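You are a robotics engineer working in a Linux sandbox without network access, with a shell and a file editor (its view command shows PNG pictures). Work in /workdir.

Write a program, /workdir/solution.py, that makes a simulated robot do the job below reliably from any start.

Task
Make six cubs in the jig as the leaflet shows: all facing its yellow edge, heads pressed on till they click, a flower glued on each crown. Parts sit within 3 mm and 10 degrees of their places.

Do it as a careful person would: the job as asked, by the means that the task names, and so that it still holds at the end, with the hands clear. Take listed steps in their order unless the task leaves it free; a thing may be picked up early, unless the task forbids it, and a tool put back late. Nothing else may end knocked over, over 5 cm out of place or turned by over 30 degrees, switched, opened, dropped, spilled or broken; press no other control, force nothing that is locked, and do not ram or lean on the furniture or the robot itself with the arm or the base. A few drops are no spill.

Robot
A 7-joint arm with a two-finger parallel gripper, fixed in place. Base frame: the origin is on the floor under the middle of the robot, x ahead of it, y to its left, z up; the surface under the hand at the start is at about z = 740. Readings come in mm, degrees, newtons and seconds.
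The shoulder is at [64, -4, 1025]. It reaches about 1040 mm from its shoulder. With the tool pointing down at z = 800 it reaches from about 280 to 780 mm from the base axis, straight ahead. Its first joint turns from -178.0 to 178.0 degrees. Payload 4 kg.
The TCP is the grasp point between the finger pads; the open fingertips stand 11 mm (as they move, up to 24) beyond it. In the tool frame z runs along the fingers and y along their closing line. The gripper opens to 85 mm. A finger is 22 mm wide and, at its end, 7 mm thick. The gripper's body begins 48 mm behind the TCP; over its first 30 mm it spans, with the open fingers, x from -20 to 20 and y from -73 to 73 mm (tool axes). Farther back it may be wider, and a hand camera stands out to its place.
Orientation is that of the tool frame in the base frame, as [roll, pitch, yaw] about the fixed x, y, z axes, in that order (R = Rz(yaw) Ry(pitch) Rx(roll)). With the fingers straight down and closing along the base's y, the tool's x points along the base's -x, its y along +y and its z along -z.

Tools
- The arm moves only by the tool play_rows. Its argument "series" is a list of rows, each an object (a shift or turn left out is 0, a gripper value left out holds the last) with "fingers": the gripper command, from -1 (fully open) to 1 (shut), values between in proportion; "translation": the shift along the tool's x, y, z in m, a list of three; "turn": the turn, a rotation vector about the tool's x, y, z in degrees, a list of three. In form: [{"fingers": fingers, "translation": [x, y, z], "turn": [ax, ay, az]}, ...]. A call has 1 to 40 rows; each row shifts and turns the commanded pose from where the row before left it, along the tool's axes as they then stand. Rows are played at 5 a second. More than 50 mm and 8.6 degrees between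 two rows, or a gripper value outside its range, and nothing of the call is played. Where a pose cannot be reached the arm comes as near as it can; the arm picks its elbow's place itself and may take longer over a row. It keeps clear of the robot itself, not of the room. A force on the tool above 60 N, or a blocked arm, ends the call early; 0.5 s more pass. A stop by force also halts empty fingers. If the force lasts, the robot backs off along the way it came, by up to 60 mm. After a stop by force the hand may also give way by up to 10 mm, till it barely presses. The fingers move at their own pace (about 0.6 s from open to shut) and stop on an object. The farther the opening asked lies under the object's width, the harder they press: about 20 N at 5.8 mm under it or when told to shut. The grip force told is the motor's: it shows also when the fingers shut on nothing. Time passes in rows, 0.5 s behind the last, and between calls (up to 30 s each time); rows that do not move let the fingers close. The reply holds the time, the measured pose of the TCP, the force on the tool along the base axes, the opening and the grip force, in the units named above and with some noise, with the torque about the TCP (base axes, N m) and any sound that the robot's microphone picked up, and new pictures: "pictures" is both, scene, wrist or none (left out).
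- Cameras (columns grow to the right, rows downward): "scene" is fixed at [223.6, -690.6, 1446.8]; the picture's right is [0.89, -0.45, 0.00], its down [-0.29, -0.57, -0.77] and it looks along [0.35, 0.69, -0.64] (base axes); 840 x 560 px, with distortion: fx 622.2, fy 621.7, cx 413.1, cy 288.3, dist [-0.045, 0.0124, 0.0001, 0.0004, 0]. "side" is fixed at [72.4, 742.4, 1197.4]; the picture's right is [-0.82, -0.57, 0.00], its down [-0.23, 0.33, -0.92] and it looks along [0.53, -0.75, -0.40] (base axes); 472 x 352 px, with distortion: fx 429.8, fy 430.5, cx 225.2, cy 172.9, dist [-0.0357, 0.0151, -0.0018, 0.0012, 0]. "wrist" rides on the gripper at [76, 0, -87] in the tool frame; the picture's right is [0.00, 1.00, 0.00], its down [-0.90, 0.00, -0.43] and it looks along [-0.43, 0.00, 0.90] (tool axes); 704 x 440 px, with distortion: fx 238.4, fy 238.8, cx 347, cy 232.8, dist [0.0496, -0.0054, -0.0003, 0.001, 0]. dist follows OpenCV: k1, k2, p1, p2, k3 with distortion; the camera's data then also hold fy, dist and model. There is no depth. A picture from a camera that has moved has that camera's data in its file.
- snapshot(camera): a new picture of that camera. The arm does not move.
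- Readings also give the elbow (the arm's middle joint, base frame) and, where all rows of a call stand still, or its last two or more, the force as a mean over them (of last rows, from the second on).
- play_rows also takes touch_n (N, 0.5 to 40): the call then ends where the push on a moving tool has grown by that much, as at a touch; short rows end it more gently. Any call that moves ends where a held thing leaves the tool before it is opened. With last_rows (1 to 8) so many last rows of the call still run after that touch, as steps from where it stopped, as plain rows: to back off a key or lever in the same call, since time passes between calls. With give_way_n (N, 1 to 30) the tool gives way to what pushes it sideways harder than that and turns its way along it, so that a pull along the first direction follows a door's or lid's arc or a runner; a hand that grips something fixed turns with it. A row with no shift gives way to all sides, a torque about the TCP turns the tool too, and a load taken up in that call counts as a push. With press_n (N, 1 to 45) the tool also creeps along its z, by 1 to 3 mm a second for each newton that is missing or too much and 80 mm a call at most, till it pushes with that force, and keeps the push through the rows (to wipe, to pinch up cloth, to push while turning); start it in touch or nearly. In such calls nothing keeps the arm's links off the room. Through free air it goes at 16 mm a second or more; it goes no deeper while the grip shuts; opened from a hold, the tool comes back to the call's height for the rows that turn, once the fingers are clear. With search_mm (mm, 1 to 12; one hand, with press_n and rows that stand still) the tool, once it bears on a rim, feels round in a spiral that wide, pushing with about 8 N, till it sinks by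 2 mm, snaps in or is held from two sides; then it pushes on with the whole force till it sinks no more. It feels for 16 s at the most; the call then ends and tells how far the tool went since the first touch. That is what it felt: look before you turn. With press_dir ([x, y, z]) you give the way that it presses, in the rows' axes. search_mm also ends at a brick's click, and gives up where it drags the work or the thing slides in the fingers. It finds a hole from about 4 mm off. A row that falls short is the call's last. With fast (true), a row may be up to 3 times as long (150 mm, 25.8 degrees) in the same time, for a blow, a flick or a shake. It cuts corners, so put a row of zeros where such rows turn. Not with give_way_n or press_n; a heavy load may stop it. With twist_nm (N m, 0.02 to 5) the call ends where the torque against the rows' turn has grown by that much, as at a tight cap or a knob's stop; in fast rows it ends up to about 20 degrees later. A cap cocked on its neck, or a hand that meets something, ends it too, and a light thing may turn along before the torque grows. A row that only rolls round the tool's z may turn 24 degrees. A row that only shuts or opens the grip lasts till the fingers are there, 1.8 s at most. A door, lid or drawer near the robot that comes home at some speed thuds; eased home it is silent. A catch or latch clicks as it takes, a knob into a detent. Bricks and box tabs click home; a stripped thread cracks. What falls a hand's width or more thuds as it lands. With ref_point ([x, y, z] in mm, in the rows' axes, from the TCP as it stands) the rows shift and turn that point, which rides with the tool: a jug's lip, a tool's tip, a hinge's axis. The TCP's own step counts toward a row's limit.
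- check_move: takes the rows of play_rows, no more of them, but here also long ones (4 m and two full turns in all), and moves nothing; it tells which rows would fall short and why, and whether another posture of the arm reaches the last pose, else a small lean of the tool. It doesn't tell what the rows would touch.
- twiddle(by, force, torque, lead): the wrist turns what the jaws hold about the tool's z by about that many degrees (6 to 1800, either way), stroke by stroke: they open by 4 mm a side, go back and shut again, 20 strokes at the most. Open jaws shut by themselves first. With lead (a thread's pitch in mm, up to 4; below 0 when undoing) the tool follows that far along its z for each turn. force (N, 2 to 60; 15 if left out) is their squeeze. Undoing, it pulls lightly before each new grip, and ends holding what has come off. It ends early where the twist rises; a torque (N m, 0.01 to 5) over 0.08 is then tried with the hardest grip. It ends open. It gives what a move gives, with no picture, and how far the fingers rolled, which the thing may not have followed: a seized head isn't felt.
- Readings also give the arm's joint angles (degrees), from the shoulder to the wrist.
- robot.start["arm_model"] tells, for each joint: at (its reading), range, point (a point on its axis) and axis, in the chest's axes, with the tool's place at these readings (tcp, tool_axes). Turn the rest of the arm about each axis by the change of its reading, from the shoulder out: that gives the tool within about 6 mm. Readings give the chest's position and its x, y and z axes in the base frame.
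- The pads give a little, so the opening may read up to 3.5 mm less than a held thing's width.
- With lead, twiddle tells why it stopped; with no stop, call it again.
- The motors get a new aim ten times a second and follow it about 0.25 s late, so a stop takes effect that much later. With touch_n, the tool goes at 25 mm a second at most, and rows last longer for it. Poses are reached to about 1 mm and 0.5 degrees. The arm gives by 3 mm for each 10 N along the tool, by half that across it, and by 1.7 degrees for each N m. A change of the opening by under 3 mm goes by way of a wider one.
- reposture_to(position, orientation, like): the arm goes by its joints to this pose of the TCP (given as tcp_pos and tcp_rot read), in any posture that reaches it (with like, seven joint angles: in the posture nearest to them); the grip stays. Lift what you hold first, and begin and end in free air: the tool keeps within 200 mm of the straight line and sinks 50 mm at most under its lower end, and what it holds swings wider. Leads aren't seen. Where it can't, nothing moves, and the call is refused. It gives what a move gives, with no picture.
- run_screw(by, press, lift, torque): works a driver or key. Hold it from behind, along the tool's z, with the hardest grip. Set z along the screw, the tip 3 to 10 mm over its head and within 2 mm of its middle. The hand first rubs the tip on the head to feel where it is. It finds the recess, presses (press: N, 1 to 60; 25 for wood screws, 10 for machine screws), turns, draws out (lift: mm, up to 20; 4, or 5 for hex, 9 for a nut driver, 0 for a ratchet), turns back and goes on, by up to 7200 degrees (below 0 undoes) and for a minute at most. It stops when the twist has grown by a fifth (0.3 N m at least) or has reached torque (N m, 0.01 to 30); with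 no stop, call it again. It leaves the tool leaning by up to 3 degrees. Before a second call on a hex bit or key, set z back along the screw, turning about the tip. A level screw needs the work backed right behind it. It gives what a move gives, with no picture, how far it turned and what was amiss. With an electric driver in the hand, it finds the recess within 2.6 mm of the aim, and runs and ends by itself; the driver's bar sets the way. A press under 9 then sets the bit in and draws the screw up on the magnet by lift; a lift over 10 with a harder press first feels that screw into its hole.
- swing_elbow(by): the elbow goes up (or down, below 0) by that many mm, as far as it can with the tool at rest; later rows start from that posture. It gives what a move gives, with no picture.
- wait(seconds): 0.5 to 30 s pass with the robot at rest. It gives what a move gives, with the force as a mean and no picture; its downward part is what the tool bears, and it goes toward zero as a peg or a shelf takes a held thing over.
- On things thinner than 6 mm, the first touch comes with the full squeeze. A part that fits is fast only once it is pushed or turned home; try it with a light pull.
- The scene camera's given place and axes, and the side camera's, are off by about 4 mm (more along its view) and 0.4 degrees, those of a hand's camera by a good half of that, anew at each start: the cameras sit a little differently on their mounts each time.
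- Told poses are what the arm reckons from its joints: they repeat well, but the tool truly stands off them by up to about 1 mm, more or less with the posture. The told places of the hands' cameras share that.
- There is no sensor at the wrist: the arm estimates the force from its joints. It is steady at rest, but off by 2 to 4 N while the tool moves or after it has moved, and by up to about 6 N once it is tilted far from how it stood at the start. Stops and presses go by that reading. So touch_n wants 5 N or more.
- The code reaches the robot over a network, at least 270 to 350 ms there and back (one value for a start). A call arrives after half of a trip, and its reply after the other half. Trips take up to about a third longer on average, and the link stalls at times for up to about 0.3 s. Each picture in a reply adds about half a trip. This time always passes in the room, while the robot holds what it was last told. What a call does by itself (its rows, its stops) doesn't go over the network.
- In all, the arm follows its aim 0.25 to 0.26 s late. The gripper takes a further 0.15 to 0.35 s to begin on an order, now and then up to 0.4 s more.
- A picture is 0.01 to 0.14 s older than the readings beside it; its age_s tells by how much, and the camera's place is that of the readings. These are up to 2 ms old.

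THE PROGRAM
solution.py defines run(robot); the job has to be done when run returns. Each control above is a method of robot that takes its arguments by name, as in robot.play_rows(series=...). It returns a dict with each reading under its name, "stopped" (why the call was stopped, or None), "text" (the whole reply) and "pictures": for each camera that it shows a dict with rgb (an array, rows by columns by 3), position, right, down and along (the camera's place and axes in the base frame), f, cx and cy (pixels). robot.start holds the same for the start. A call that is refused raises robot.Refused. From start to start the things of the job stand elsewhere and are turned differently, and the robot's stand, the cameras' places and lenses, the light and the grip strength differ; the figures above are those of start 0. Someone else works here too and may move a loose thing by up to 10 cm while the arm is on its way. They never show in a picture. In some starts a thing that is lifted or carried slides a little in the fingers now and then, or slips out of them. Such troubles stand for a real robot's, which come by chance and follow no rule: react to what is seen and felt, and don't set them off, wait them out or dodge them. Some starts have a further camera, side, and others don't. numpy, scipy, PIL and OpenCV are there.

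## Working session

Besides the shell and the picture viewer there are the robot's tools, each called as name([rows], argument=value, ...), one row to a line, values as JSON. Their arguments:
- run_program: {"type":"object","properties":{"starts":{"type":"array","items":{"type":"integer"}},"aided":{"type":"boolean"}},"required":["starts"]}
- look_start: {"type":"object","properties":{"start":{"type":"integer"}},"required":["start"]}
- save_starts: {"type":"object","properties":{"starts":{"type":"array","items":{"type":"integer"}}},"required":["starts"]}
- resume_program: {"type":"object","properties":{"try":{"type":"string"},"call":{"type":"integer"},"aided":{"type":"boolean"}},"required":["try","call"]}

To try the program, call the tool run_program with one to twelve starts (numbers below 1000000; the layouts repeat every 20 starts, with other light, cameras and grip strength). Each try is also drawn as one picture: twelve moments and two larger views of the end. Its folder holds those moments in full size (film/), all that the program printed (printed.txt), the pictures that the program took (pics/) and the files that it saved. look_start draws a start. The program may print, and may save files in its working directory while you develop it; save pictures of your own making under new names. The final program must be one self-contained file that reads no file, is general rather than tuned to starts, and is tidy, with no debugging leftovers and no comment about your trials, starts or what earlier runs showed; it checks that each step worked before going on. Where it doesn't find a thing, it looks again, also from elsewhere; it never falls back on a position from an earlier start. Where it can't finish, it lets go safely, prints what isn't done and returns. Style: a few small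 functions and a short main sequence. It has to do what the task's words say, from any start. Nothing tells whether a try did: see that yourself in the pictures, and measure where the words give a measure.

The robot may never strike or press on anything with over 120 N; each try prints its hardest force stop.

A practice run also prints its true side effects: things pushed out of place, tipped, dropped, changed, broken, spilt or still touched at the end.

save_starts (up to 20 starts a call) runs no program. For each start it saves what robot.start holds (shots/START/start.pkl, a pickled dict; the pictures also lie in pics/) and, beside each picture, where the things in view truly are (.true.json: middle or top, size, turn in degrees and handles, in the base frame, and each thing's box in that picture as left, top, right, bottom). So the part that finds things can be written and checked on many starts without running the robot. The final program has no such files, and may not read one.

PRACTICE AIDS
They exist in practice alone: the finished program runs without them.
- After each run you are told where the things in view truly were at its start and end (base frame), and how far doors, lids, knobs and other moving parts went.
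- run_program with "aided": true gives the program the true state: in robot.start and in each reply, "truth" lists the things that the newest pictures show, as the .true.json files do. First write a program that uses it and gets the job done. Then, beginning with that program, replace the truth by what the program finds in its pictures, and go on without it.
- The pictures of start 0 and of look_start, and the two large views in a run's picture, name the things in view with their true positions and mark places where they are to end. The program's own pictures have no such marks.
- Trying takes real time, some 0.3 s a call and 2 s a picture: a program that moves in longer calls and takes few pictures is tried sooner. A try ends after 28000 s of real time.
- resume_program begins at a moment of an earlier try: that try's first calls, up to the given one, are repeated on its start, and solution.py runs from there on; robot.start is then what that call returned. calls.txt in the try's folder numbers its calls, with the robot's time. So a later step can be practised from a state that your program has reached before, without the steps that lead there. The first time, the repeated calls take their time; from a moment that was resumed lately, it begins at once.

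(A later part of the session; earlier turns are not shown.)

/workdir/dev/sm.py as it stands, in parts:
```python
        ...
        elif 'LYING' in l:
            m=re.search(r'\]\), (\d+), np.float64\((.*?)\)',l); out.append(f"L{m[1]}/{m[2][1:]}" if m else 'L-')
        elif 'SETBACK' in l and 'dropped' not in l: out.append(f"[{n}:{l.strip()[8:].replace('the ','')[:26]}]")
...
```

View /workdir/dev/a.png

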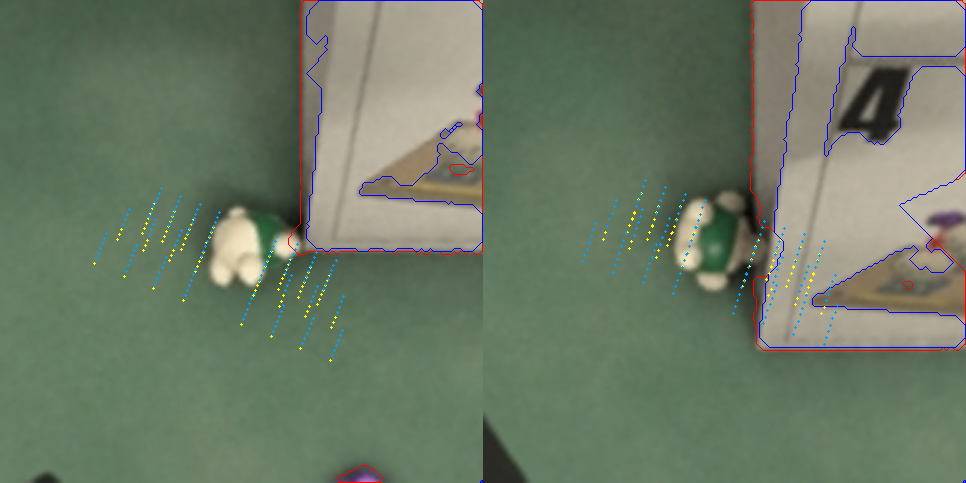

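run_program(starts=[79,73,74,60,61,63,68,72,75,78,77,66], aided=true)

```text
start 79: the program ran to its end; ended at 2408 s after 1043 calls; force stops 0; side effects: none; picture: runs/041_start79/film.png
truly, at the start (base frame, mm): large cub body middle [369.0, 279.0, 755.0], turned -163.0 degrees; large flower middle [652.0, 250.0, 744.0], turned -107.0 degrees; large cub body middle [668.0, 354.0, 759.0], turned -33.0 degrees; large flower middle [648.0, 199.0, 744.0], turned 127.0 degrees; large cub body middle [441.0, 524.0, 755.0], turned -35.0 degrees; large flower middle [735.0, 222.0, 748.0], turned 14.0 degrees; large cub body middle [557.0, 341.0, 759.0], turned -156.0 degrees; large flower middle [654.0, 94.0, 744.0], turned 76.0 degrees; large cub body middle [363.0, 345.0, 755.0], turned -127.0 degrees; large flower middle [737.0, 330.0, 744.0], turned -31.0 degrees; large cub body middle [814.0, 386.0, 755.0], turned -11.0 degrees; large flower middle [785.0, 238.0, 744.0], turned -68.0 degrees; large cub head middle [525.0, -296.0, 754.0], turned 132.0 degrees; large cub head middle [375.0, -22.0, 754.0], turned 12.0 degrees; large cub head middle [563.0, -138.0, 758.0], turned -84.0 degrees; large cub head middle [593.0, -55.0, 758.0], turned 120.0 degrees
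truly, at the end (base frame, mm): large cub body middle [543.0, 139.0, 769.0], turned -90.0 degrees; large flower middle [652.0, 250.0, 744.0], turned -107.0 degrees; large cub body middle [606.0, 203.0, 769.0], turned -90.0 degrees; large flower middle [648.0, 199.0, 744.0], turned 127.0 degrees; large cub body middle [543.0, 76.0, 769.0], turned -89.0 degrees; large flower middle [735.0, 222.0, 748.0], turned 14.0 degrees; large cub body middle [606.0, 76.0, 769.0], turned -91.0 degrees; large flower middle [654.0, 94.0, 744.0], turned 76.0 degrees; large cub body middle [605.0, 140.0, 769.0], turned -90.0 degrees; large flower middle [737.0, 330.0, 744.0], turned -31.0 degrees; large cub body middle [543.0, 203.0, 769.0], turned -89.0 degrees; large flower middle [785.0, 238.0, 744.0], turned -68.0 degrees; large cub head middle [525.0, -296.0, 754.0], turned 132.0 degrees; large cub head middle [543.0, 76.0, 791.0], turned -89.0 degrees; large cub head middle [422.0, 139.0, 754.0], turned -53.0 degrees; large cub head middle [593.0, -55.0, 758.0], turned 120.0 degrees

start 73: the program ran to its end; ended at 1871 s after 673 calls; force stops 0; side effects: none; picture: runs/041_start73/film.png
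truly, at the start (base frame, mm): large cub body middle [830.0, 411.0, 755.0], turned 161.0 degrees; large flower middle [454.0, 264.0, 744.0], turned -71.0 degrees; large cub body middle [627.0, 274.0, 755.0], turned 34.0 degrees; large flower middle [694.0, 79.0, 748.0], turned -130.0 degrees; large cub body middle [501.0, 375.0, 755.0], turned 103.0 degrees; large flower middle [741.0, 345.0, 744.0], turned -130.0 degrees; large cub body middle [606.0, 537.0, 755.0], turned 150.0 degrees; large flower middle [700.0, 153.0, 748.0], turned 124.0 degrees; large cub body middle [467.0, 426.0, 755.0], turned 100.0 degrees; large flower middle [779.0, 79.0, 744.0], turned 114.0 degrees; large cub body middle [556.0, 447.0, 759.0], turned 31.0 degrees; large flower middle [784.0, 305.0, 744.0], turned -95.0 degrees; large cub head middle [739.0, -255.0, 754.0], turned 72.0 degrees; large cub head middle [453.0, -273.0, 754.0], turned 178.0 degrees; large cub head middle [604.0, -171.0, 758.0], turned 174.0 degrees; large cub head middle [455.0, -27.0, 754.0], turned -147.0 degrees
truly, at the end (base frame, mm): large cub body middle [605.0, 75.0, 769.0], turned -90.0 degrees; large flower middle [544.0, 205.0, 809.0], turned -89.0 degrees; large cub body middle [605.0, 140.0, 769.0], turned -89.0 degrees; large flower middle [544.0, 140.0, 809.0], turned -162.0 degrees; large cub body middle [543.0, 204.0, 769.0], turned -90.0 degrees; large flower middle [606.0, 76.0, 809.0], turned -164.0 degrees; large cub body middle [605.0, 203.0, 769.0], turned -89.0 degrees; large flower middle [544.0, 77.0, 809.0], turned 126.0 degrees; large cub body middle [543.0, 141.0, 769.0], turned -90.0 degrees; large flower middle [605.0, 140.0, 809.0], turned 55.0 degrees; large cub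 body middle [544.0, 77.0, 769.0], turned -90.0 degrees; large flower middle [605.0, 203.0, 809.0], turned 125.0 degrees; large cub head middle [604.0, 203.0, 791.0], turned -89.0 degrees; large cub head middle [604.0, 75.0, 791.0], turned -90.0 degrees; large cub head middle [543.0, 141.0, 791.0], turned -90.0 degrees; large cub head middle [542.0, 204.0, 791.0], turned -90.0 degrees

start 74: the program ran to its end; ended at 1660 s after 583 calls; force stops 0; side effects: none; picture: runs/041_start74/film.png
truly, at the start (base frame, mm): large cub body middle [747.0, 183.0, 755.0], turned 0.0 degrees; large flower middle [395.0, 122.0, 744.0], turned 114.0 degrees; large cub body middle [391.0, -64.0, 755.0], turned -45.0 degrees; large flower middle [698.0, -74.0, 748.0], turned 92.0 degrees; large cub body middle [651.0, 297.0, 755.0], turned -11.0 degrees; large flower middle [481.0, 95.0, 744.0], turned 164.0 degrees; large cub body middle [580.0, 280.0, 755.0], turned -134.0 degrees; large flower middle [656.0, -143.0, 744.0], turned 159.0 degrees; large cub body middle [743.0, 63.0, 755.0], turned -153.0 degrees; large flower middle [465.0, -103.0, 744.0], turned -126.0 degrees; large cub body middle [574.0, 79.0, 759.0], turned 96.0 degrees; large flower middle [765.0, -263.0, 744.0], turned 159.0 degrees; large cub head middle [419.0, -413.0, 754.0], turned 30.0 degrees; large cub head middle [616.0, -287.0, 758.0], turned -67.0 degrees; large cub head middle [807.0, -460.0, 754.0], turned -161.0 degrees; large cub head middle [476.0, -230.0, 754.0], turned -128.0 degrees
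truly, at the end (base frame, mm): large cub body middle [605.0, -111.0, 769.0], turned -91.0 degrees; large flower middle [544.0, -111.0, 809.0], turned 126.0 degrees; large cub body middle [605.0, -173.0, 769.0], turned -90.0 degrees; large flower middle [606.0, -46.0, 809.0], turned 55.0 degrees; large cub body middle [544.0, -173.0, 769.0], turned -90.0 degrees; large flower middle [545.0, -174.0, 809.0], turned 125.0 degrees; large cub body middle [543.0, -46.0, 769.0], turned -88.0 degrees; large flower middle [605.0, -173.0, 809.0], turned 126.0 degrees; large cub body middle [544.0, -110.0, 769.0], turned -90.0 degrees; large flower middle [544.0, -47.0, 809.0], turned -90.0 degrees; large cub body middle [606.0, -47.0, 769.0], turned -90.0 degrees; large flower middle [606.0, -111.0, 809.0], turned -91.0 degrees; large cub head middle [543.0, -173.0, 791.0], turned -91.0 degrees; large cub head middle [604.0, -173.0, 791.0], turned -90.0 degrees; large cub head middle [543.0, -46.0, 791.0], turned -88.0 degrees; large cub head middle [543.0, -110.0, 791.0], turned -90.0 degrees

start 60: the program ran to its end; ended at 1519 s after 545 calls; force stops 0; side effects: none; picture: runs/041_start60/film.png
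truly, at the start (base frame, mm): large cub body middle [703.0, 250.0, 759.0], turned -179.0 degrees; large flower middle [729.0, -33.0, 748.0], turned 48.0 degrees; large cub body middle [806.0, 329.0, 755.0], turned 12.0 degrees; large flower middle [789.0, 209.0, 744.0], turned -137.0 degrees; large cub body middle [547.0, 348.0, 755.0], turned -67.0 degrees; large flower middle [839.0, 104.0, 744.0], turned 167.0 degrees; large cub body middle [530.0, 422.0, 755.0], turned -16.0 degrees; large flower middle [448.0, 151.0, 744.0], turned -120.0 degrees; large cub body middle [610.0, 178.0, 755.0], turned 19.0 degrees; large flower middle [785.0, 273.0, 744.0], turned 130.0 degrees; large cub body middle [514.0, 92.0, 755.0], turned -94.0 degrees; large flower middle [417.0, -120.0, 744.0], turned 51.0 degrees; large cub head middle [493.0, -100.0, 754.0], turned -122.0 degrees; large cub head middle [645.0, -414.0, 754.0], turned -38.0 degrees; large cub head middle [710.0, -146.0, 758.0], turned 49.0 degrees; large cub head middle [620.0, -189.0, 758.0], turned 56.0 degrees
truly, at the end (base frame, mm): large cub body middle [593.0, 103.0, 769.0], turned -90.0 degrees; large flower middle [656.0, 103.0, 809.0], turned 54.0 degrees; large cub body middle [655.0, 104.0, 769.0], turned -90.0 degrees; large flower middle [594.0, 38.0, 809.0], turned -91.0 degrees; large cub body middle [655.0, 40.0, 769.0], turned -89.0 degrees; large flower middle [656.0, -26.0, 809.0], turned -163.0 degrees; large cub body middle [593.0, 40.0, 769.0], turned -90.0 degrees; large flower middle [593.0, -24.0, 809.0], turned -163.0 degrees; large cub body middle [593.0, -24.0, 769.0], turned -89.0 degrees; large flower middle [654.0, 40.0, 809.0], turned -18.0 degrees; large cub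 body middle [655.0, -24.0, 769.0], turned -89.0 degrees; large flower middle [593.0, 104.0, 809.0], turned 54.0 degrees; large cub head middle [592.0, 103.0, 791.0], turned -90.0 degrees; large cub head middle [592.0, -24.0, 791.0], turned -89.0 degrees; large cub head middle [654.0, 40.0, 791.0], turned -92.0 degrees; large cub head middle [654.0, 104.0, 791.0], turned -91.0 degrees

start 61: the program ran to its end; ended at 2448 s after 881 calls; force stops 0; side effects: none; picture: runs/041_start61/film.png
truly, at the start (base frame, mm): large cub body middle [807.0, 148.0, 755.0], turned 54.0 degrees; large flower middle [714.0, -148.0, 748.0], turned -82.0 degrees; large cub body middle [719.0, 60.0, 755.0], turned 48.0 degrees; large cub body middle [664.0, 294.0, 755.0], turned 42.0 degrees; large flower middle [734.0, 118.0, 744.0], turned -62.0 degrees; large cub body middle [484.0, 56.0, 755.0], turned -142.0 degrees; large flower middle [786.0, 50.0, 744.0], turned 10.0 degrees; large cub body middle [547.0, 200.0, 759.0], turned 178.0 degrees; large flower middle [646.0, -120.0, 744.0], turned 14.0 degrees; large cub body middle [438.0, 122.0, 755.0], turned 51.0 degrees; large flower middle [791.0, -115.0, 744.0], turned -170.0 degrees; large cub head middle [388.0, -427.0, 754.0], turned 51.0 degrees; large cub head middle [781.0, -482.0, 754.0], turned 47.0 degrees; large cub head middle [517.0, -564.0, 754.0], turned -94.0 degrees; large cub head middle [548.0, -432.0, 758.0], turned 106.0 degrees; large cub head middle [649.0, -412.0, 758.0], turned -160.0 degrees
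truly, at the end (base frame, mm): large cub body middle [605.0, -45.0, 769.0], turned -90.0 degrees; large flower middle [544.0, -47.0, 809.0], turned -90.0 degrees; large cub body middle [605.0, -175.0, 769.0], turned -90.0 degrees; large flower middle [606.0, -46.0, 809.0], turned 125.0 degrees; large cub body middle [605.0, -109.0, 769.0], turned -90.0 degrees; large flower middle [605.0, -175.0, 809.0], turned -162.0 degrees; large cub body middle [544.0, -46.0, 769.0], turned -90.0 degrees; large flower middle [543.0, -111.0, 809.0], turned -18.0 degrees; large cub body middle [544.0, -175.0, 769.0], turned -90.0 degrees; large flower middle [544.0, -175.0, 809.0], turned -18.0 degrees; large cub body middle [543.0, -111.0, 769.0], turned -91.0 degrees; large flower middle [606.0, -110.0, 809.0], turned -161.0 degrees; large cub head middle [543.0, -46.0, 791.0], turned -91.0 degrees; large cub head middle [605.0, -175.0, 791.0], turned -90.0 degrees; large cub head middle [604.0, -46.0, 791.0], turned -90.0 degrees; large cub head middle [542.0, -111.0, 791.0], turned -90.0 degrees

start 63: the program ran to its end; ended at 1594 s after 573 calls; force stops 0; side effects: none; picture: runs/041_start63/film.png
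truly, at the start (base frame, mm): large cub body middle [549.0, 292.0, 759.0], turned -32.0 degrees; large flower middle [738.0, 225.0, 744.0], turned -31.0 degrees; large cub body middle [763.0, 294.0, 755.0], turned -112.0 degrees; large flower middle [651.0, 67.0, 744.0], turned -132.0 degrees; large cub body middle [386.0, 416.0, 755.0], turned 164.0 degrees; large flower middle [448.0, -46.0, 744.0], turned -158.0 degrees; large cub body middle [652.0, 302.0, 759.0], turned 3.0 degrees; large flower middle [550.0, 164.0, 744.0], turned -160.0 degrees; large cub body middle [591.0, 445.0, 755.0], turned -118.0 degrees; large flower middle [363.0, 96.0, 744.0], turned -27.0 degrees; large cub body middle [662.0, 367.0, 759.0], turned -86.0 degrees; large flower middle [417.0, -4.0, 744.0], turned 102.0 degrees; large cub head middle [620.0, -226.0, 758.0], turned 68.0 degrees; large cub head middle [405.0, -254.0, 754.0], turned 83.0 degrees; large cub head middle [608.0, -377.0, 754.0], turned 9.0 degrees; large cub head middle [669.0, -292.0, 758.0], turned 164.0 degrees
truly, at the end (base frame, mm): large cub body middle [543.0, -23.0, 769.0], turned -90.0 degrees; large flower middle [606.0, 40.0, 809.0], turned -91.0 degrees; large cub body middle [605.0, 40.0, 769.0], turned -92.0 degrees; large flower middle [606.0, -25.0, 809.0], turned -162.0 degrees; large cub body middle [543.0, 104.0, 769.0], turned -90.0 degrees; large flower middle [544.0, -23.0, 809.0], turned -162.0 degrees; large cub body middle [605.0, -24.0, 769.0], turned -89.0 degrees; large flower middle [545.0, 103.0, 809.0], turned 125.0 degrees; large cub body middle [543.0, 41.0, 769.0], turned -90.0 degrees; large flower middle [605.0, 104.0, 809.0], turned -18.0 degrees; large cub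 body middle [605.0, 104.0, 769.0], turned -90.0 degrees; large flower middle [544.0, 40.0, 809.0], turned 125.0 degrees; large cub head middle [604.0, -24.0, 791.0], turned -89.0 degrees; large cub head middle [604.0, 104.0, 791.0], turned -90.0 degrees; large cub head middle [542.0, 104.0, 791.0], turned -90.0 degrees; large cub head middle [543.0, 41.0, 791.0], turned -90.0 degrees

start 68: the program ran to its end; ended at 1865 s after 715 calls; force stops 0; side effects: none; picture: runs/041_start68/film.png
truly, at the start (base frame, mm): large cub body middle [525.0, 261.0, 759.0], turned 110.0 degrees; large flower middle [647.0, -29.0, 744.0], turned 9.0 degrees; large cub body middle [677.0, 170.0, 755.0], turned 131.0 degrees; large flower middle [661.0, -94.0, 744.0], turned -84.0 degrees; large cub body middle [660.0, 398.0, 755.0], turned -174.0 degrees; large flower middle [428.0, -15.0, 744.0], turned 174.0 degrees; large cub body middle [612.0, 145.0, 755.0], turned 163.0 degrees; large flower middle [488.0, -22.0, 744.0], turned -75.0 degrees; large cub body middle [463.0, 247.0, 759.0], turned 116.0 degrees; large flower middle [767.0, 168.0, 744.0], turned -149.0 degrees; large cub body middle [609.0, 409.0, 755.0], turned -80.0 degrees; large flower middle [788.0, -107.0, 744.0], turned -164.0 degrees; large cub head middle [396.0, -327.0, 754.0], turned -35.0 degrees; large cub head middle [815.0, -339.0, 754.0], turned -91.0 degrees; large cub head middle [662.0, -188.0, 758.0], turned -134.0 degrees; large cub head middle [407.0, -126.0, 754.0], turned 75.0 degrees
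truly, at the end (base frame, mm): large cub body middle [605.0, -73.0, 769.0], turned -90.0 degrees; large flower middle [544.0, -10.0, 809.0], turned -18.0 degrees; large cub body middle [543.0, -74.0, 769.0], turned -89.0 degrees; large flower middle [544.0, -74.0, 809.0], turned -90.0 degrees; large cub body middle [543.0, -11.0, 769.0], turned -90.0 degrees; large flower middle [544.0, 53.0, 809.0], turned -163.0 degrees; large cub body middle [544.0, 53.0, 769.0], turned -89.0 degrees; large flower middle [606.0, -74.0, 809.0], turned -91.0 degrees; large cub body middle [605.0, -9.0, 769.0], turned -90.0 degrees; large flower middle [605.0, -9.0, 809.0], turned -162.0 degrees; large cub body middle [605.0, 54.0, 769.0], turned -91.0 degrees; large flower middle [606.0, 54.0, 809.0], turned 126.0 degrees; large cub head middle [543.0, 53.0, 791.0], turned -89.0 degrees; large cub head middle [605.0, 54.0, 791.0], turned -90.0 degrees; large cub head middle [605.0, -73.0, 791.0], turned -90.0 degrees; large cub head middle [604.0, -9.0, 791.0], turned -91.0 degrees

start 72: the program ran to its end; ended at 1875 s after 664 calls; force stops 0; side effects: none; picture: runs/041_start72/film.png
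truly, at the start (base frame, mm): large cub body middle [594.0, 130.0, 759.0], turned -63.0 degrees; large flower middle [737.0, 39.0, 744.0], turned -100.0 degrees; large cub body middle [617.0, 289.0, 755.0], turned 170.0 degrees; large flower middle [782.0, -106.0, 744.0], turned -40.0 degrees; large cub body middle [477.0, 32.0, 755.0], turned 98.0 degrees; large flower middle [792.0, 185.0, 744.0], turned 86.0 degrees; large cub body middle [437.0, -43.0, 755.0], turned -96.0 degrees; large flower middle [384.0, -309.0, 744.0], turned -53.0 degrees; large cub body middle [759.0, 104.0, 755.0], turned -11.0 degrees; large flower middle [788.0, -59.0, 744.0], turned 74.0 degrees; large cub body middle [473.0, 127.0, 755.0], turned -63.0 degrees; large flower middle [790.0, -222.0, 744.0], turned 59.0 degrees; large cub head middle [412.0, -428.0, 754.0], turned -19.0 degrees; large cub head middle [750.0, -418.0, 754.0], turned 20.0 degrees; large cub head middle [673.0, -541.0, 754.0], turned 7.0 degrees; large cub head middle [451.0, -263.0, 754.0], turned 80.0 degrees
truly, at the end (base frame, mm): large cub body middle [543.0, -46.0, 769.0], turned -91.0 degrees; large flower middle [544.0, -175.0, 809.0], turned -162.0 degrees; large cub body middle [543.0, -174.0, 769.0], turned -88.0 degrees; large flower middle [544.0, -47.0, 809.0], turned -89.0 degrees; large cub body middle [543.0, -110.0, 769.0], turned -89.0 degrees; large flower middle [544.0, -111.0, 809.0], turned -18.0 degrees; large cub body middle [605.0, -110.0, 769.0], turned -89.0 degrees; large flower middle [606.0, -173.0, 809.0], turned -17.0 degrees; large cub body middle [605.0, -175.0, 769.0], turned -90.0 degrees; large flower middle [606.0, -46.0, 809.0], turned -17.0 degrees; large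 cub body middle [606.0, -47.0, 769.0], turned -90.0 degrees; large flower middle [606.0, -110.0, 809.0], turned -18.0 degrees; large cub head middle [543.0, -174.0, 791.0], turned -88.0 degrees; large cub head middle [605.0, -47.0, 791.0], turned -88.0 degrees; large cub head middle [605.0, -175.0, 791.0], turned -90.0 degrees; large cub head middle [542.0, -46.0, 791.0], turned -90.0 degrees

start 75: the program ran to its end; ended at 1673 s after 586 calls; force stops 0; side effects: none; picture: runs/041_start75/film.png
truly, at the start (base frame, mm): large cub body middle [777.0, 366.0, 755.0], turned -10.0 degrees; large flower middle [396.0, 368.0, 744.0], turned -137.0 degrees; large cub body middle [515.0, 518.0, 755.0], turned -24.0 degrees; large flower middle [647.0, -17.0, 744.0], turned -122.0 degrees; large cub body middle [501.0, 454.0, 755.0], turned -2.0 degrees; large flower middle [400.0, 85.0, 744.0], turned -61.0 degrees; large cub body middle [760.0, 287.0, 755.0], turned -70.0 degrees; large flower middle [738.0, 121.0, 748.0], turned 15.0 degrees; large cub body middle [422.0, 239.0, 755.0], turned -90.0 degrees; large flower middle [390.0, -130.0, 744.0], turned -57.0 degrees; large cub body middle [570.0, 344.0, 759.0], turned 103.0 degrees; large flower middle [788.0, 232.0, 744.0], turned -151.0 degrees; large cub head middle [551.0, -168.0, 758.0], turned 17.0 degrees; large cub head middle [610.0, -214.0, 758.0], turned 85.0 degrees; large cub head middle [749.0, -199.0, 754.0], turned -8.0 degrees; large cub head middle [656.0, -155.0, 758.0], turned -173.0 degrees
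truly, at the end (base frame, mm): large cub body middle [606.0, 26.0, 769.0], turned -90.0 degrees; large flower middle [544.0, 90.0, 809.0], turned -162.0 degrees; large cub body middle [543.0, 153.0, 769.0], turned -91.0 degrees; large flower middle [544.0, 154.0, 809.0], turned -89.0 degrees; large cub body middle [543.0, 90.0, 769.0], turned -91.0 degrees; large flower middle [607.0, 26.0, 809.0], turned -90.0 degrees; large cub body middle [605.0, 154.0, 769.0], turned -90.0 degrees; large flower middle [605.0, 153.0, 809.0], turned 54.0 degrees; large cub body middle [543.0, 25.0, 769.0], turned -90.0 degrees; large flower middle [543.0, 26.0, 809.0], turned -19.0 degrees; large cub body middle [605.0, 90.0, 769.0], turned -91.0 degrees; large flower middle [606.0, 90.0, 809.0], turned -163.0 degrees; large cub head middle [605.0, 26.0, 791.0], turned -90.0 degrees; large cub head middle [605.0, 90.0, 791.0], turned -90.0 degrees; large cub head middle [604.0, 154.0, 791.0], turned -91.0 degrees; large cub head middle [543.0, 90.0, 791.0], turned -90.0 degrees

start 78: the program ran to its end; ended at 1850 s after 677 calls; force stops 0; side effects: none; picture: runs/041_start78/film.png
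truly, at the start (base frame, mm): large cub body middle [464.0, 120.0, 755.0], turned -161.0 degrees; large flower middle [794.0, 145.0, 744.0], turned -80.0 degrees; large cub body middle [463.0, 367.0, 755.0], turned 12.0 degrees; large flower middle [761.0, 218.0, 744.0], turned 1.0 degrees; large cub body middle [630.0, 308.0, 759.0], turned 39.0 degrees; large flower middle [715.0, 93.0, 748.0], turned 4.0 degrees; large cub body middle [710.0, 256.0, 755.0], turned -84.0 degrees; large flower middle [453.0, -18.0, 744.0], turned 130.0 degrees; large cub body middle [565.0, 127.0, 755.0], turned -27.0 degrees; large flower middle [728.0, 177.0, 744.0], turned 78.0 degrees; large cub body middle [666.0, 399.0, 755.0], turned 173.0 degrees; large flower middle [774.0, -349.0, 744.0], turned 91.0 degrees; large cub head middle [643.0, -429.0, 754.0], turned -147.0 degrees; large cub head middle [421.0, -234.0, 754.0], turned 137.0 degrees; large cub head middle [652.0, -210.0, 758.0], turned 37.0 degrees; large cub head middle [408.0, -130.0, 754.0], turned -160.0 degrees
truly, at the end (base frame, mm): large cub body middle [543.0, -10.0, 769.0], turned -91.0 degrees; large flower middle [607.0, -10.0, 809.0], turned -162.0 degrees; large cub body middle [605.0, -74.0, 769.0], turned -90.0 degrees; large flower middle [607.0, -74.0, 809.0], turned -90.0 degrees; large cub body middle [543.0, 53.0, 769.0], turned -91.0 degrees; large flower middle [607.0, 53.0, 809.0], turned -162.0 degrees; large cub body middle [606.0, 53.0, 769.0], turned -90.0 degrees; large flower middle [545.0, -11.0, 809.0], turned 126.0 degrees; large cub body middle [544.0, -74.0, 769.0], turned -90.0 degrees; large flower middle [545.0, 54.0, 809.0], turned 55.0 degrees; large cub body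 middle [605.0, -10.0, 769.0], turned -90.0 degrees; large flower middle [544.0, -74.0, 809.0], turned 54.0 degrees; large cub head middle [605.0, -74.0, 791.0], turned -89.0 degrees; large cub head middle [543.0, -74.0, 791.0], turned -89.0 degrees; large cub head middle [604.0, -10.0, 791.0], turned -90.0 degrees; large cub head middle [543.0, -10.0, 791.0], turned -91.0 degrees

start 77: the program ran to its end; ended at 2967 s after 1200 calls; force stops 0; side effects: none; picture: runs/041_start77/film.png
truly, at the start (base frame, mm): large cub body middle [648.0, 274.0, 759.0], turned -98.0 degrees; large flower middle [812.0, 261.0, 744.0], turned -34.0 degrees; large cub body middle [400.0, 316.0, 755.0], turned 70.0 degrees; large flower middle [654.0, -11.0, 744.0], turned 43.0 degrees; large cub body middle [584.0, 120.0, 755.0], turned -20.0 degrees; large flower middle [768.0, -174.0, 744.0], turned -155.0 degrees; large cub body middle [792.0, 72.0, 755.0], turned -179.0 degrees; large flower middle [672.0, 110.0, 744.0], turned 128.0 degrees; large cub body middle [580.0, 408.0, 755.0], turned -156.0 degrees; large flower middle [766.0, 134.0, 744.0], turned -140.0 degrees; large cub body middle [581.0, 190.0, 759.0], turned 111.0 degrees; large flower middle [744.0, -334.0, 744.0], turned -136.0 degrees; large cub head middle [363.0, -90.0, 754.0], turned 168.0 degrees; large cub head middle [638.0, -409.0, 754.0], turned -111.0 degrees; large cub head middle [456.0, -433.0, 754.0], turned -92.0 degrees; large cub head middle [671.0, -223.0, 758.0], turned -126.0 degrees
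truly, at the end (base frame, mm): large cub body middle [605.0, -74.0, 769.0], turned -90.0 degrees; large flower middle [812.0, 261.0, 744.0], turned -34.0 degrees; large cub body middle [606.0, -10.0, 769.0], turned -91.0 degrees; large flower middle [654.0, -11.0, 744.0], turned 43.0 degrees; large cub body middle [543.0, -74.0, 769.0], turned -92.0 degrees; large flower middle [768.0, -174.0, 744.0], turned -155.0 degrees; large cub body middle [605.0, 53.0, 769.0], turned -89.0 degrees; large flower middle [672.0, 110.0, 744.0], turned 128.0 degrees; large cub body middle [544.0, -11.0, 769.0], turned -91.0 degrees; large flower middle [766.0, 134.0, 744.0], turned -140.0 degrees; large cub body middle [543.0, 53.0, 769.0], turned -90.0 degrees; large flower middle [744.0, -334.0, 744.0], turned -136.0 degrees; large cub head middle [543.0, -74.0, 791.0], turned -91.0 degrees; large cub head middle [418.0, -13.0, 754.0], turned -80.0 degrees; large cub head middle [456.0, -433.0, 754.0], turned -92.0 degrees; large cub head middle [671.0, -223.0, 758.0], turned -126.0 degrees

start 66: the program ran to its end; ended at 2344 s after 802 calls; force stops 0; side effects: none; picture: runs/041_start66/film.png
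truly, at the start (base frame, mm): large cub body middle [454.0, 52.0, 755.0], turned 165.0 degrees; large flower middle [445.0, 180.0, 744.0], turned 136.0 degrees; large cub body middle [383.0, 387.0, 755.0], turned 148.0 degrees; large flower middle [398.0, 93.0, 744.0], turned -148.0 degrees; large cub body middle [761.0, 322.0, 755.0], turned -168.0 degrees; large flower middle [781.0, 27.0, 744.0], turned 15.0 degrees; large cub body middle [363.0, 197.0, 755.0], turned -129.0 degrees; large flower middle [692.0, -22.0, 748.0], turned 160.0 degrees; large cub body middle [656.0, 255.0, 759.0], turned 50.0 degrees; large flower middle [649.0, 166.0, 744.0], turned -99.0 degrees; large cub body middle [743.0, 374.0, 755.0], turned -67.0 degrees; large flower middle [741.0, 228.0, 744.0], turned -173.0 degrees; large cub head middle [483.0, -356.0, 754.0], turned -81.0 degrees; large cub head middle [665.0, -159.0, 758.0], turned -69.0 degrees; large cub head middle [579.0, -144.0, 758.0], turned -137.0 degrees; large cub head middle [653.0, -225.0, 758.0], turned 83.0 degrees
truly, at the end (base frame, mm): large cub body middle [543.0, -24.0, 769.0], turned -89.0 degrees; large flower middle [445.0, 180.0, 744.0], turned 136.0 degrees; large cub body middle [543.0, 40.0, 769.0], turned -90.0 degrees; large flower middle [398.0, 93.0, 744.0], turned -148.0 degrees; large cub body middle [606.0, -24.0, 769.0], turned -90.0 degrees; large flower middle [781.0, 27.0, 744.0], turned 15.0 degrees; large cub body middle [606.0, 40.0, 769.0], turned -90.0 degrees; large flower middle [692.0, -22.0, 748.0], turned 160.0 degrees; large cub body middle [543.0, 104.0, 769.0], turned -89.0 degrees; large flower middle [649.0, 166.0, 744.0], turned -99.0 degrees; large cub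 body middle [606.0, 105.0, 769.0], turned -90.0 degrees; large flower middle [741.0, 229.0, 744.0], turned -171.0 degrees; large cub head middle [543.0, -24.0, 791.0], turned -89.0 degrees; large cub head middle [543.0, 104.0, 791.0], turned -90.0 degrees; large cub head middle [605.0, 40.0, 791.0], turned -89.0 degrees; large cub head middle [605.0, 105.0, 791.0], turned -90.0 degrees
```

```bash
cd /workdir/runs; grep -c DROP 041_*/dbg.txt | tr '\n' ' '; for s in 79 77 66; do echo; echo == $s; grep -E "DROP|SETBACK|LYING|Stopped|Trace" 041_start$s/dbg.txt | cut -c1-110 | sed 's/array//; s/np.float64//' | tail -42; done
```

```text
041_start60/dbg.txt:3 041_start61/dbg.txt:9 041_start63/dbg.txt:3 041_start66/dbg.txt:4 041_start68/dbg.txt:5 041_start72/dbg.txt:6 041_start73/dbg.txt:5 041_start74/dbg.txt:5 041_start75/dbg.txt:5 041_start77/dbg.txt:2 041_start78/dbg.txt:7 041_start79/dbg.txt:2 
== 79
DROP body 0.34 [811.5 385.5 836.8]
  SETBACK dropped
DROP body 0.43 [812.1 383.6 836.1]
  SETBACK dropped
  SETBACK no good grip on a head
  SETBACK no good grip on a head
  SETBACK no good grip on a head
  SETBACK no good grip on a head
  SETBACK no good grip on a head
  SETBACK no good grip on a head
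  SETBACK no good grip on a head
  SETBACK no good grip on a head
  SETBACK no good grip on a head
  SETBACK no good grip on a head
Stopped: no good grip on a head. Not done: head 3, head 4, head 5, head 6, flower 1, flower 2, flower 3, flowe

== 77
DROP body 0.25 [726.6  55.9 871.7]
  SETBACK dropped
  SETBACK the body is no longer where it was
DROP body 0.88 [724.2  54.2 848.6]
  SETBACK dropped
  SETBACK no loose body is in sight
  SETBACK no loose body is in sight
  SETBACK no loose body is in sight
  SETBACK no good grip on a head
  SETBACK no good grip on a head
  SETBACK no good grip on a head
  SETBACK no good grip on a head
  SETBACK no good grip on a head
  SETBACK no good grip on a head
  SETBACK no good grip on a head
  SETBACK no good grip on a head
  SETBACK no good grip on a head
  SETBACK no good grip on a head
Stopped: no good grip on a head. Not done: head 2, head 3, head 4, head 5, head 6, flower 1, flower 2, flower 

== 66
DROP body 0.1 [763.3 322.2 873.1]
  SETBACK dropped
    LYING body (([454.3,  52.7, 757.5]), 0, (0.38))
  SETBACK the fingers missed the body
DROP body 0.34 [758.7 310.7 840.8]
  SETBACK dropped
  SETBACK the body does not go into its pocket
    LYING body (([744.1, 374.5, 759. ]), 0, (0.5))
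DROP body 0.58 [746.2 375.6 840.3]
  SETBACK dropped
  SETBACK the spot is not clear
    LYING head (([ 665.9, -157.6,  759.1]), 24, (0.38))
  SETBACK no good grip on a head
    LYING head (([ 580.6, -144.8,  758.7]), 0, (0.41))
    LYING head (([ 652.4, -224.2,  758.1]), 14, (0.34))
  SETBACK no loose flower is in sight
  SETBACK no loose flower is in sight
    LYING flower (([741. , 228.4, 744.5]), 0, (0.46))
DROP flower 0.42 [740.1 227.9 814.4]
  SETBACK dropped
  SETBACK no loose flower is in sight
  SETBACK no loose flower is in sight
  SETBACK no loose flower is in sight
  SETBACK no loose flower is in sight
  SETBACK no loose flower is in sight
  SETBACK no loose flower is in sight
  SETBACK no loose flower is in sight
Stopped: no loose flower is in sight. Not done: flower 1, flower 2, flower 3, flower 4, flower 5, flower 6
```

```bash
cd /workdir/runs; for s in 79 77 66; do echo; echo == $s; grep -E "colour_cast|calibrate" 041_start$s/dbg.txt | cut -c1-200; n=$(grep -n "no good grip" 041_start$s/dbg.txt | head -1 | cut -d: -f1); head -$n 041_start$s/dbg.txt | grep -E "choose_grip|choose_release|fit fit_upright head.*true|LYING" | cut -c1-170 | sed 's/array//; s/np.float64//; s/np.//' | tail -14; done
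```

```text
== 79
    colour_cast [array([ 0.1, -0. ])]
    calibrate [array([-0.4, -1.2,  4.3,  0.2,  0. ,  0.3]), (array([574.5, 140.5, 758.4]), np.float64(-180.0), 180)]
    choose_grip [(([424. , 140.3, 770.4]), (18.0), 0), False_]
    choose_release [(([422.9, 139.6, 771.2]), (18.3), 0)]
    fit fit_upright head [423.4 139.7 754.9] yaw -142.4 lean 0.0 share 0.72 | true [422.0, 138.0, 754.0] yaw -142 tilt 0 err [0.5 1.1 0.9] -0
    fit fit_upright head [423.5 139.7 754.9] yaw -143.5 lean 0.0 share 0.72 | true [422.0, 138.0, 754.0] yaw -142 tilt 0 err [0.6 1.  0.9] -1
    choose_grip [(([423.5, 139.7, 770.4]), (18.5), 0), False_]
    choose_release [(([424.6, 140.2, 771.2]), (18.3), 0)]
    fit fit_upright head [423.9 140.6 754.9] yaw -143.4 lean 0.0 share 0.72 | true [423.0, 139.0, 754.0] yaw -143 tilt 0 err [-0.   0.9  0.9] -0
    fit fit_upright head [423.9 140.6 754.9] yaw -143.4 lean 0.0 share 0.74 | true [423.0, 139.0, 754.0] yaw -143 tilt 0 err [-0.   0.9  0.9] -0
    choose_grip [(([423.9, 140.6, 770.4]), (18.6), 0), False_]
    choose_release [(([424.2, 140.1, 770.6]), (18.3), 0)]
    fit fit_upright head [424.2 140.2 754.9] yaw -143.6 lean 0.0 share 0.74 | true [423.0, 139.0, 754.0] yaw -143 tilt 0 err [0.3 0.6 0.9] -1
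    fit fit_upright head [424.2 140.2 754.9] yaw -143.8 lean 0.0 share 0.73 | true [423.0, 139.0, 754.0] yaw -143 tilt 0 err [0.3 0.6 0.9] -1
    choose_grip [(([424.2, 140.2, 770.4]), (18.2), 0), False_]
    choose_release [(([424.9, 140.3, 771.1]), (18.3), 0)]

== 77
    colour_cast [array([ 0., -0.])]
    calibrate [array([-0.7,  0.4,  3.2, -0.3, -0.1, -0.1]), (array([575.2, -10.4, 760.2]), np.float64(-179.8), 180)]
    choose_grip [(([420. , -13. , 772.2]), (-1.8), 0), False_]
    choose_release [(([420.3, -12. , 772.7]), (-1.6), 0)]
    fit fit_upright head [419.5 -13.4 756.7] yaw -169.8 lean 0.0 share 0.74 | true [418.0, -13.0, 754.0] yaw -169 tilt 0 err [ 0.4 -0.6  2.7] -1
    fit fit_upright head [419.5 -13.4 756.7] yaw -169.6 lean 0.0 share 0.75 | true [418.0, -13.0, 754.0] yaw -169 tilt 0 err [ 0.4 -0.6  2.7] -1
    choose_grip [(([419.5, -13.4, 772.2]), (-1.6), 0), False_]
    choose_release [(([420.4, -12. , 773.1]), (-1.6), 0)]
    fit fit_upright head [419.9 -13.4 756.7] yaw -171.1 lean 0.0 share 0.70 | true [418.0, -13.0, 754.0] yaw -169 tilt 0 err [ 0.8 -0.6  2.7] -2
    fit fit_upright head [419.9 -13.4 756.7] yaw -169.6 lean 0.0 share 0.71 | true [418.0, -13.0, 754.0] yaw -169 tilt 0 err [ 0.8 -0.6  2.7] -1
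    choose_grip [(([419.9, -13.4, 772.2]), (-1.6), 0), False_]
    choose_release [(([419.8, -12. , 772.7]), (-1.6), 0)]
    fit fit_upright head [419.5 -12.9 756.7] yaw -169.6 lean 0.0 share 0.74 | true [418.0, -13.0, 754.0] yaw -169 tilt 0 err [ 0.4 -0.1  2.7] -1
    fit fit_upright head [419.5 -12.9 756.7] yaw -169.4 lean 0.0 share 0.76 | true [418.0, -13.0, 754.0] yaw -169 tilt 0 err [ 0.4 -0.1  2.7] -0
    choose_grip [(([419.5, -12.9, 772.2]), (-1.4), 0), False_]
    choose_release [(([420.6, -12. , 772.7]), (-1.6), 0)]

== 66
    colour_cast [array([0., 0.])]
    calibrate [array([-0.9, -1.1,  5. , -0.2, -0.3, -0.2]), (array([575. ,  40.3, 759.6]), np.float64(-179.9), 180)]
    choose_grip [(([421.3,   9. , 771.7]), (2.2), 0), False_]
    choose_release [(([420.1,   8. , 771.9]), (1.1), 0)]
    choose_grip [(([420.6,   8.3, 771.6]), (1.4), 0), False_]
    choose_release [(([420.3,   8. , 772.1]), (1.1), 0)]
    choose_grip [(([419. ,   9. , 771.6]), (1.9), 0), False_]
    choose_release [(([419.9,   8. , 772.4]), (1.1), 0)]
    choose_grip [(([420. ,   8.9, 771.6]), (-1.0), 0), False_]
    choose_release [(([420.1,   8. , 771.7]), (1.1), 0)]
    choose_grip [(([419.4,   8.2, 771.6]), (3.1), 0), False_]
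    choose_release [(([419.2,   8. , 771.7]), (1.1), 0)]
    choose_grip [(([419.8,   8.8, 771.6]), (3.3), 0), False_]
    choose_release [(([420.2,   8. , 771.7]), (1.1), 0)]
    choose_grip [(([419.9,   9.3, 771.6]), (2.9), 0), False_]
    choose_release [(([419.8,   8. , 771.8]), (1.1), 0)]
```

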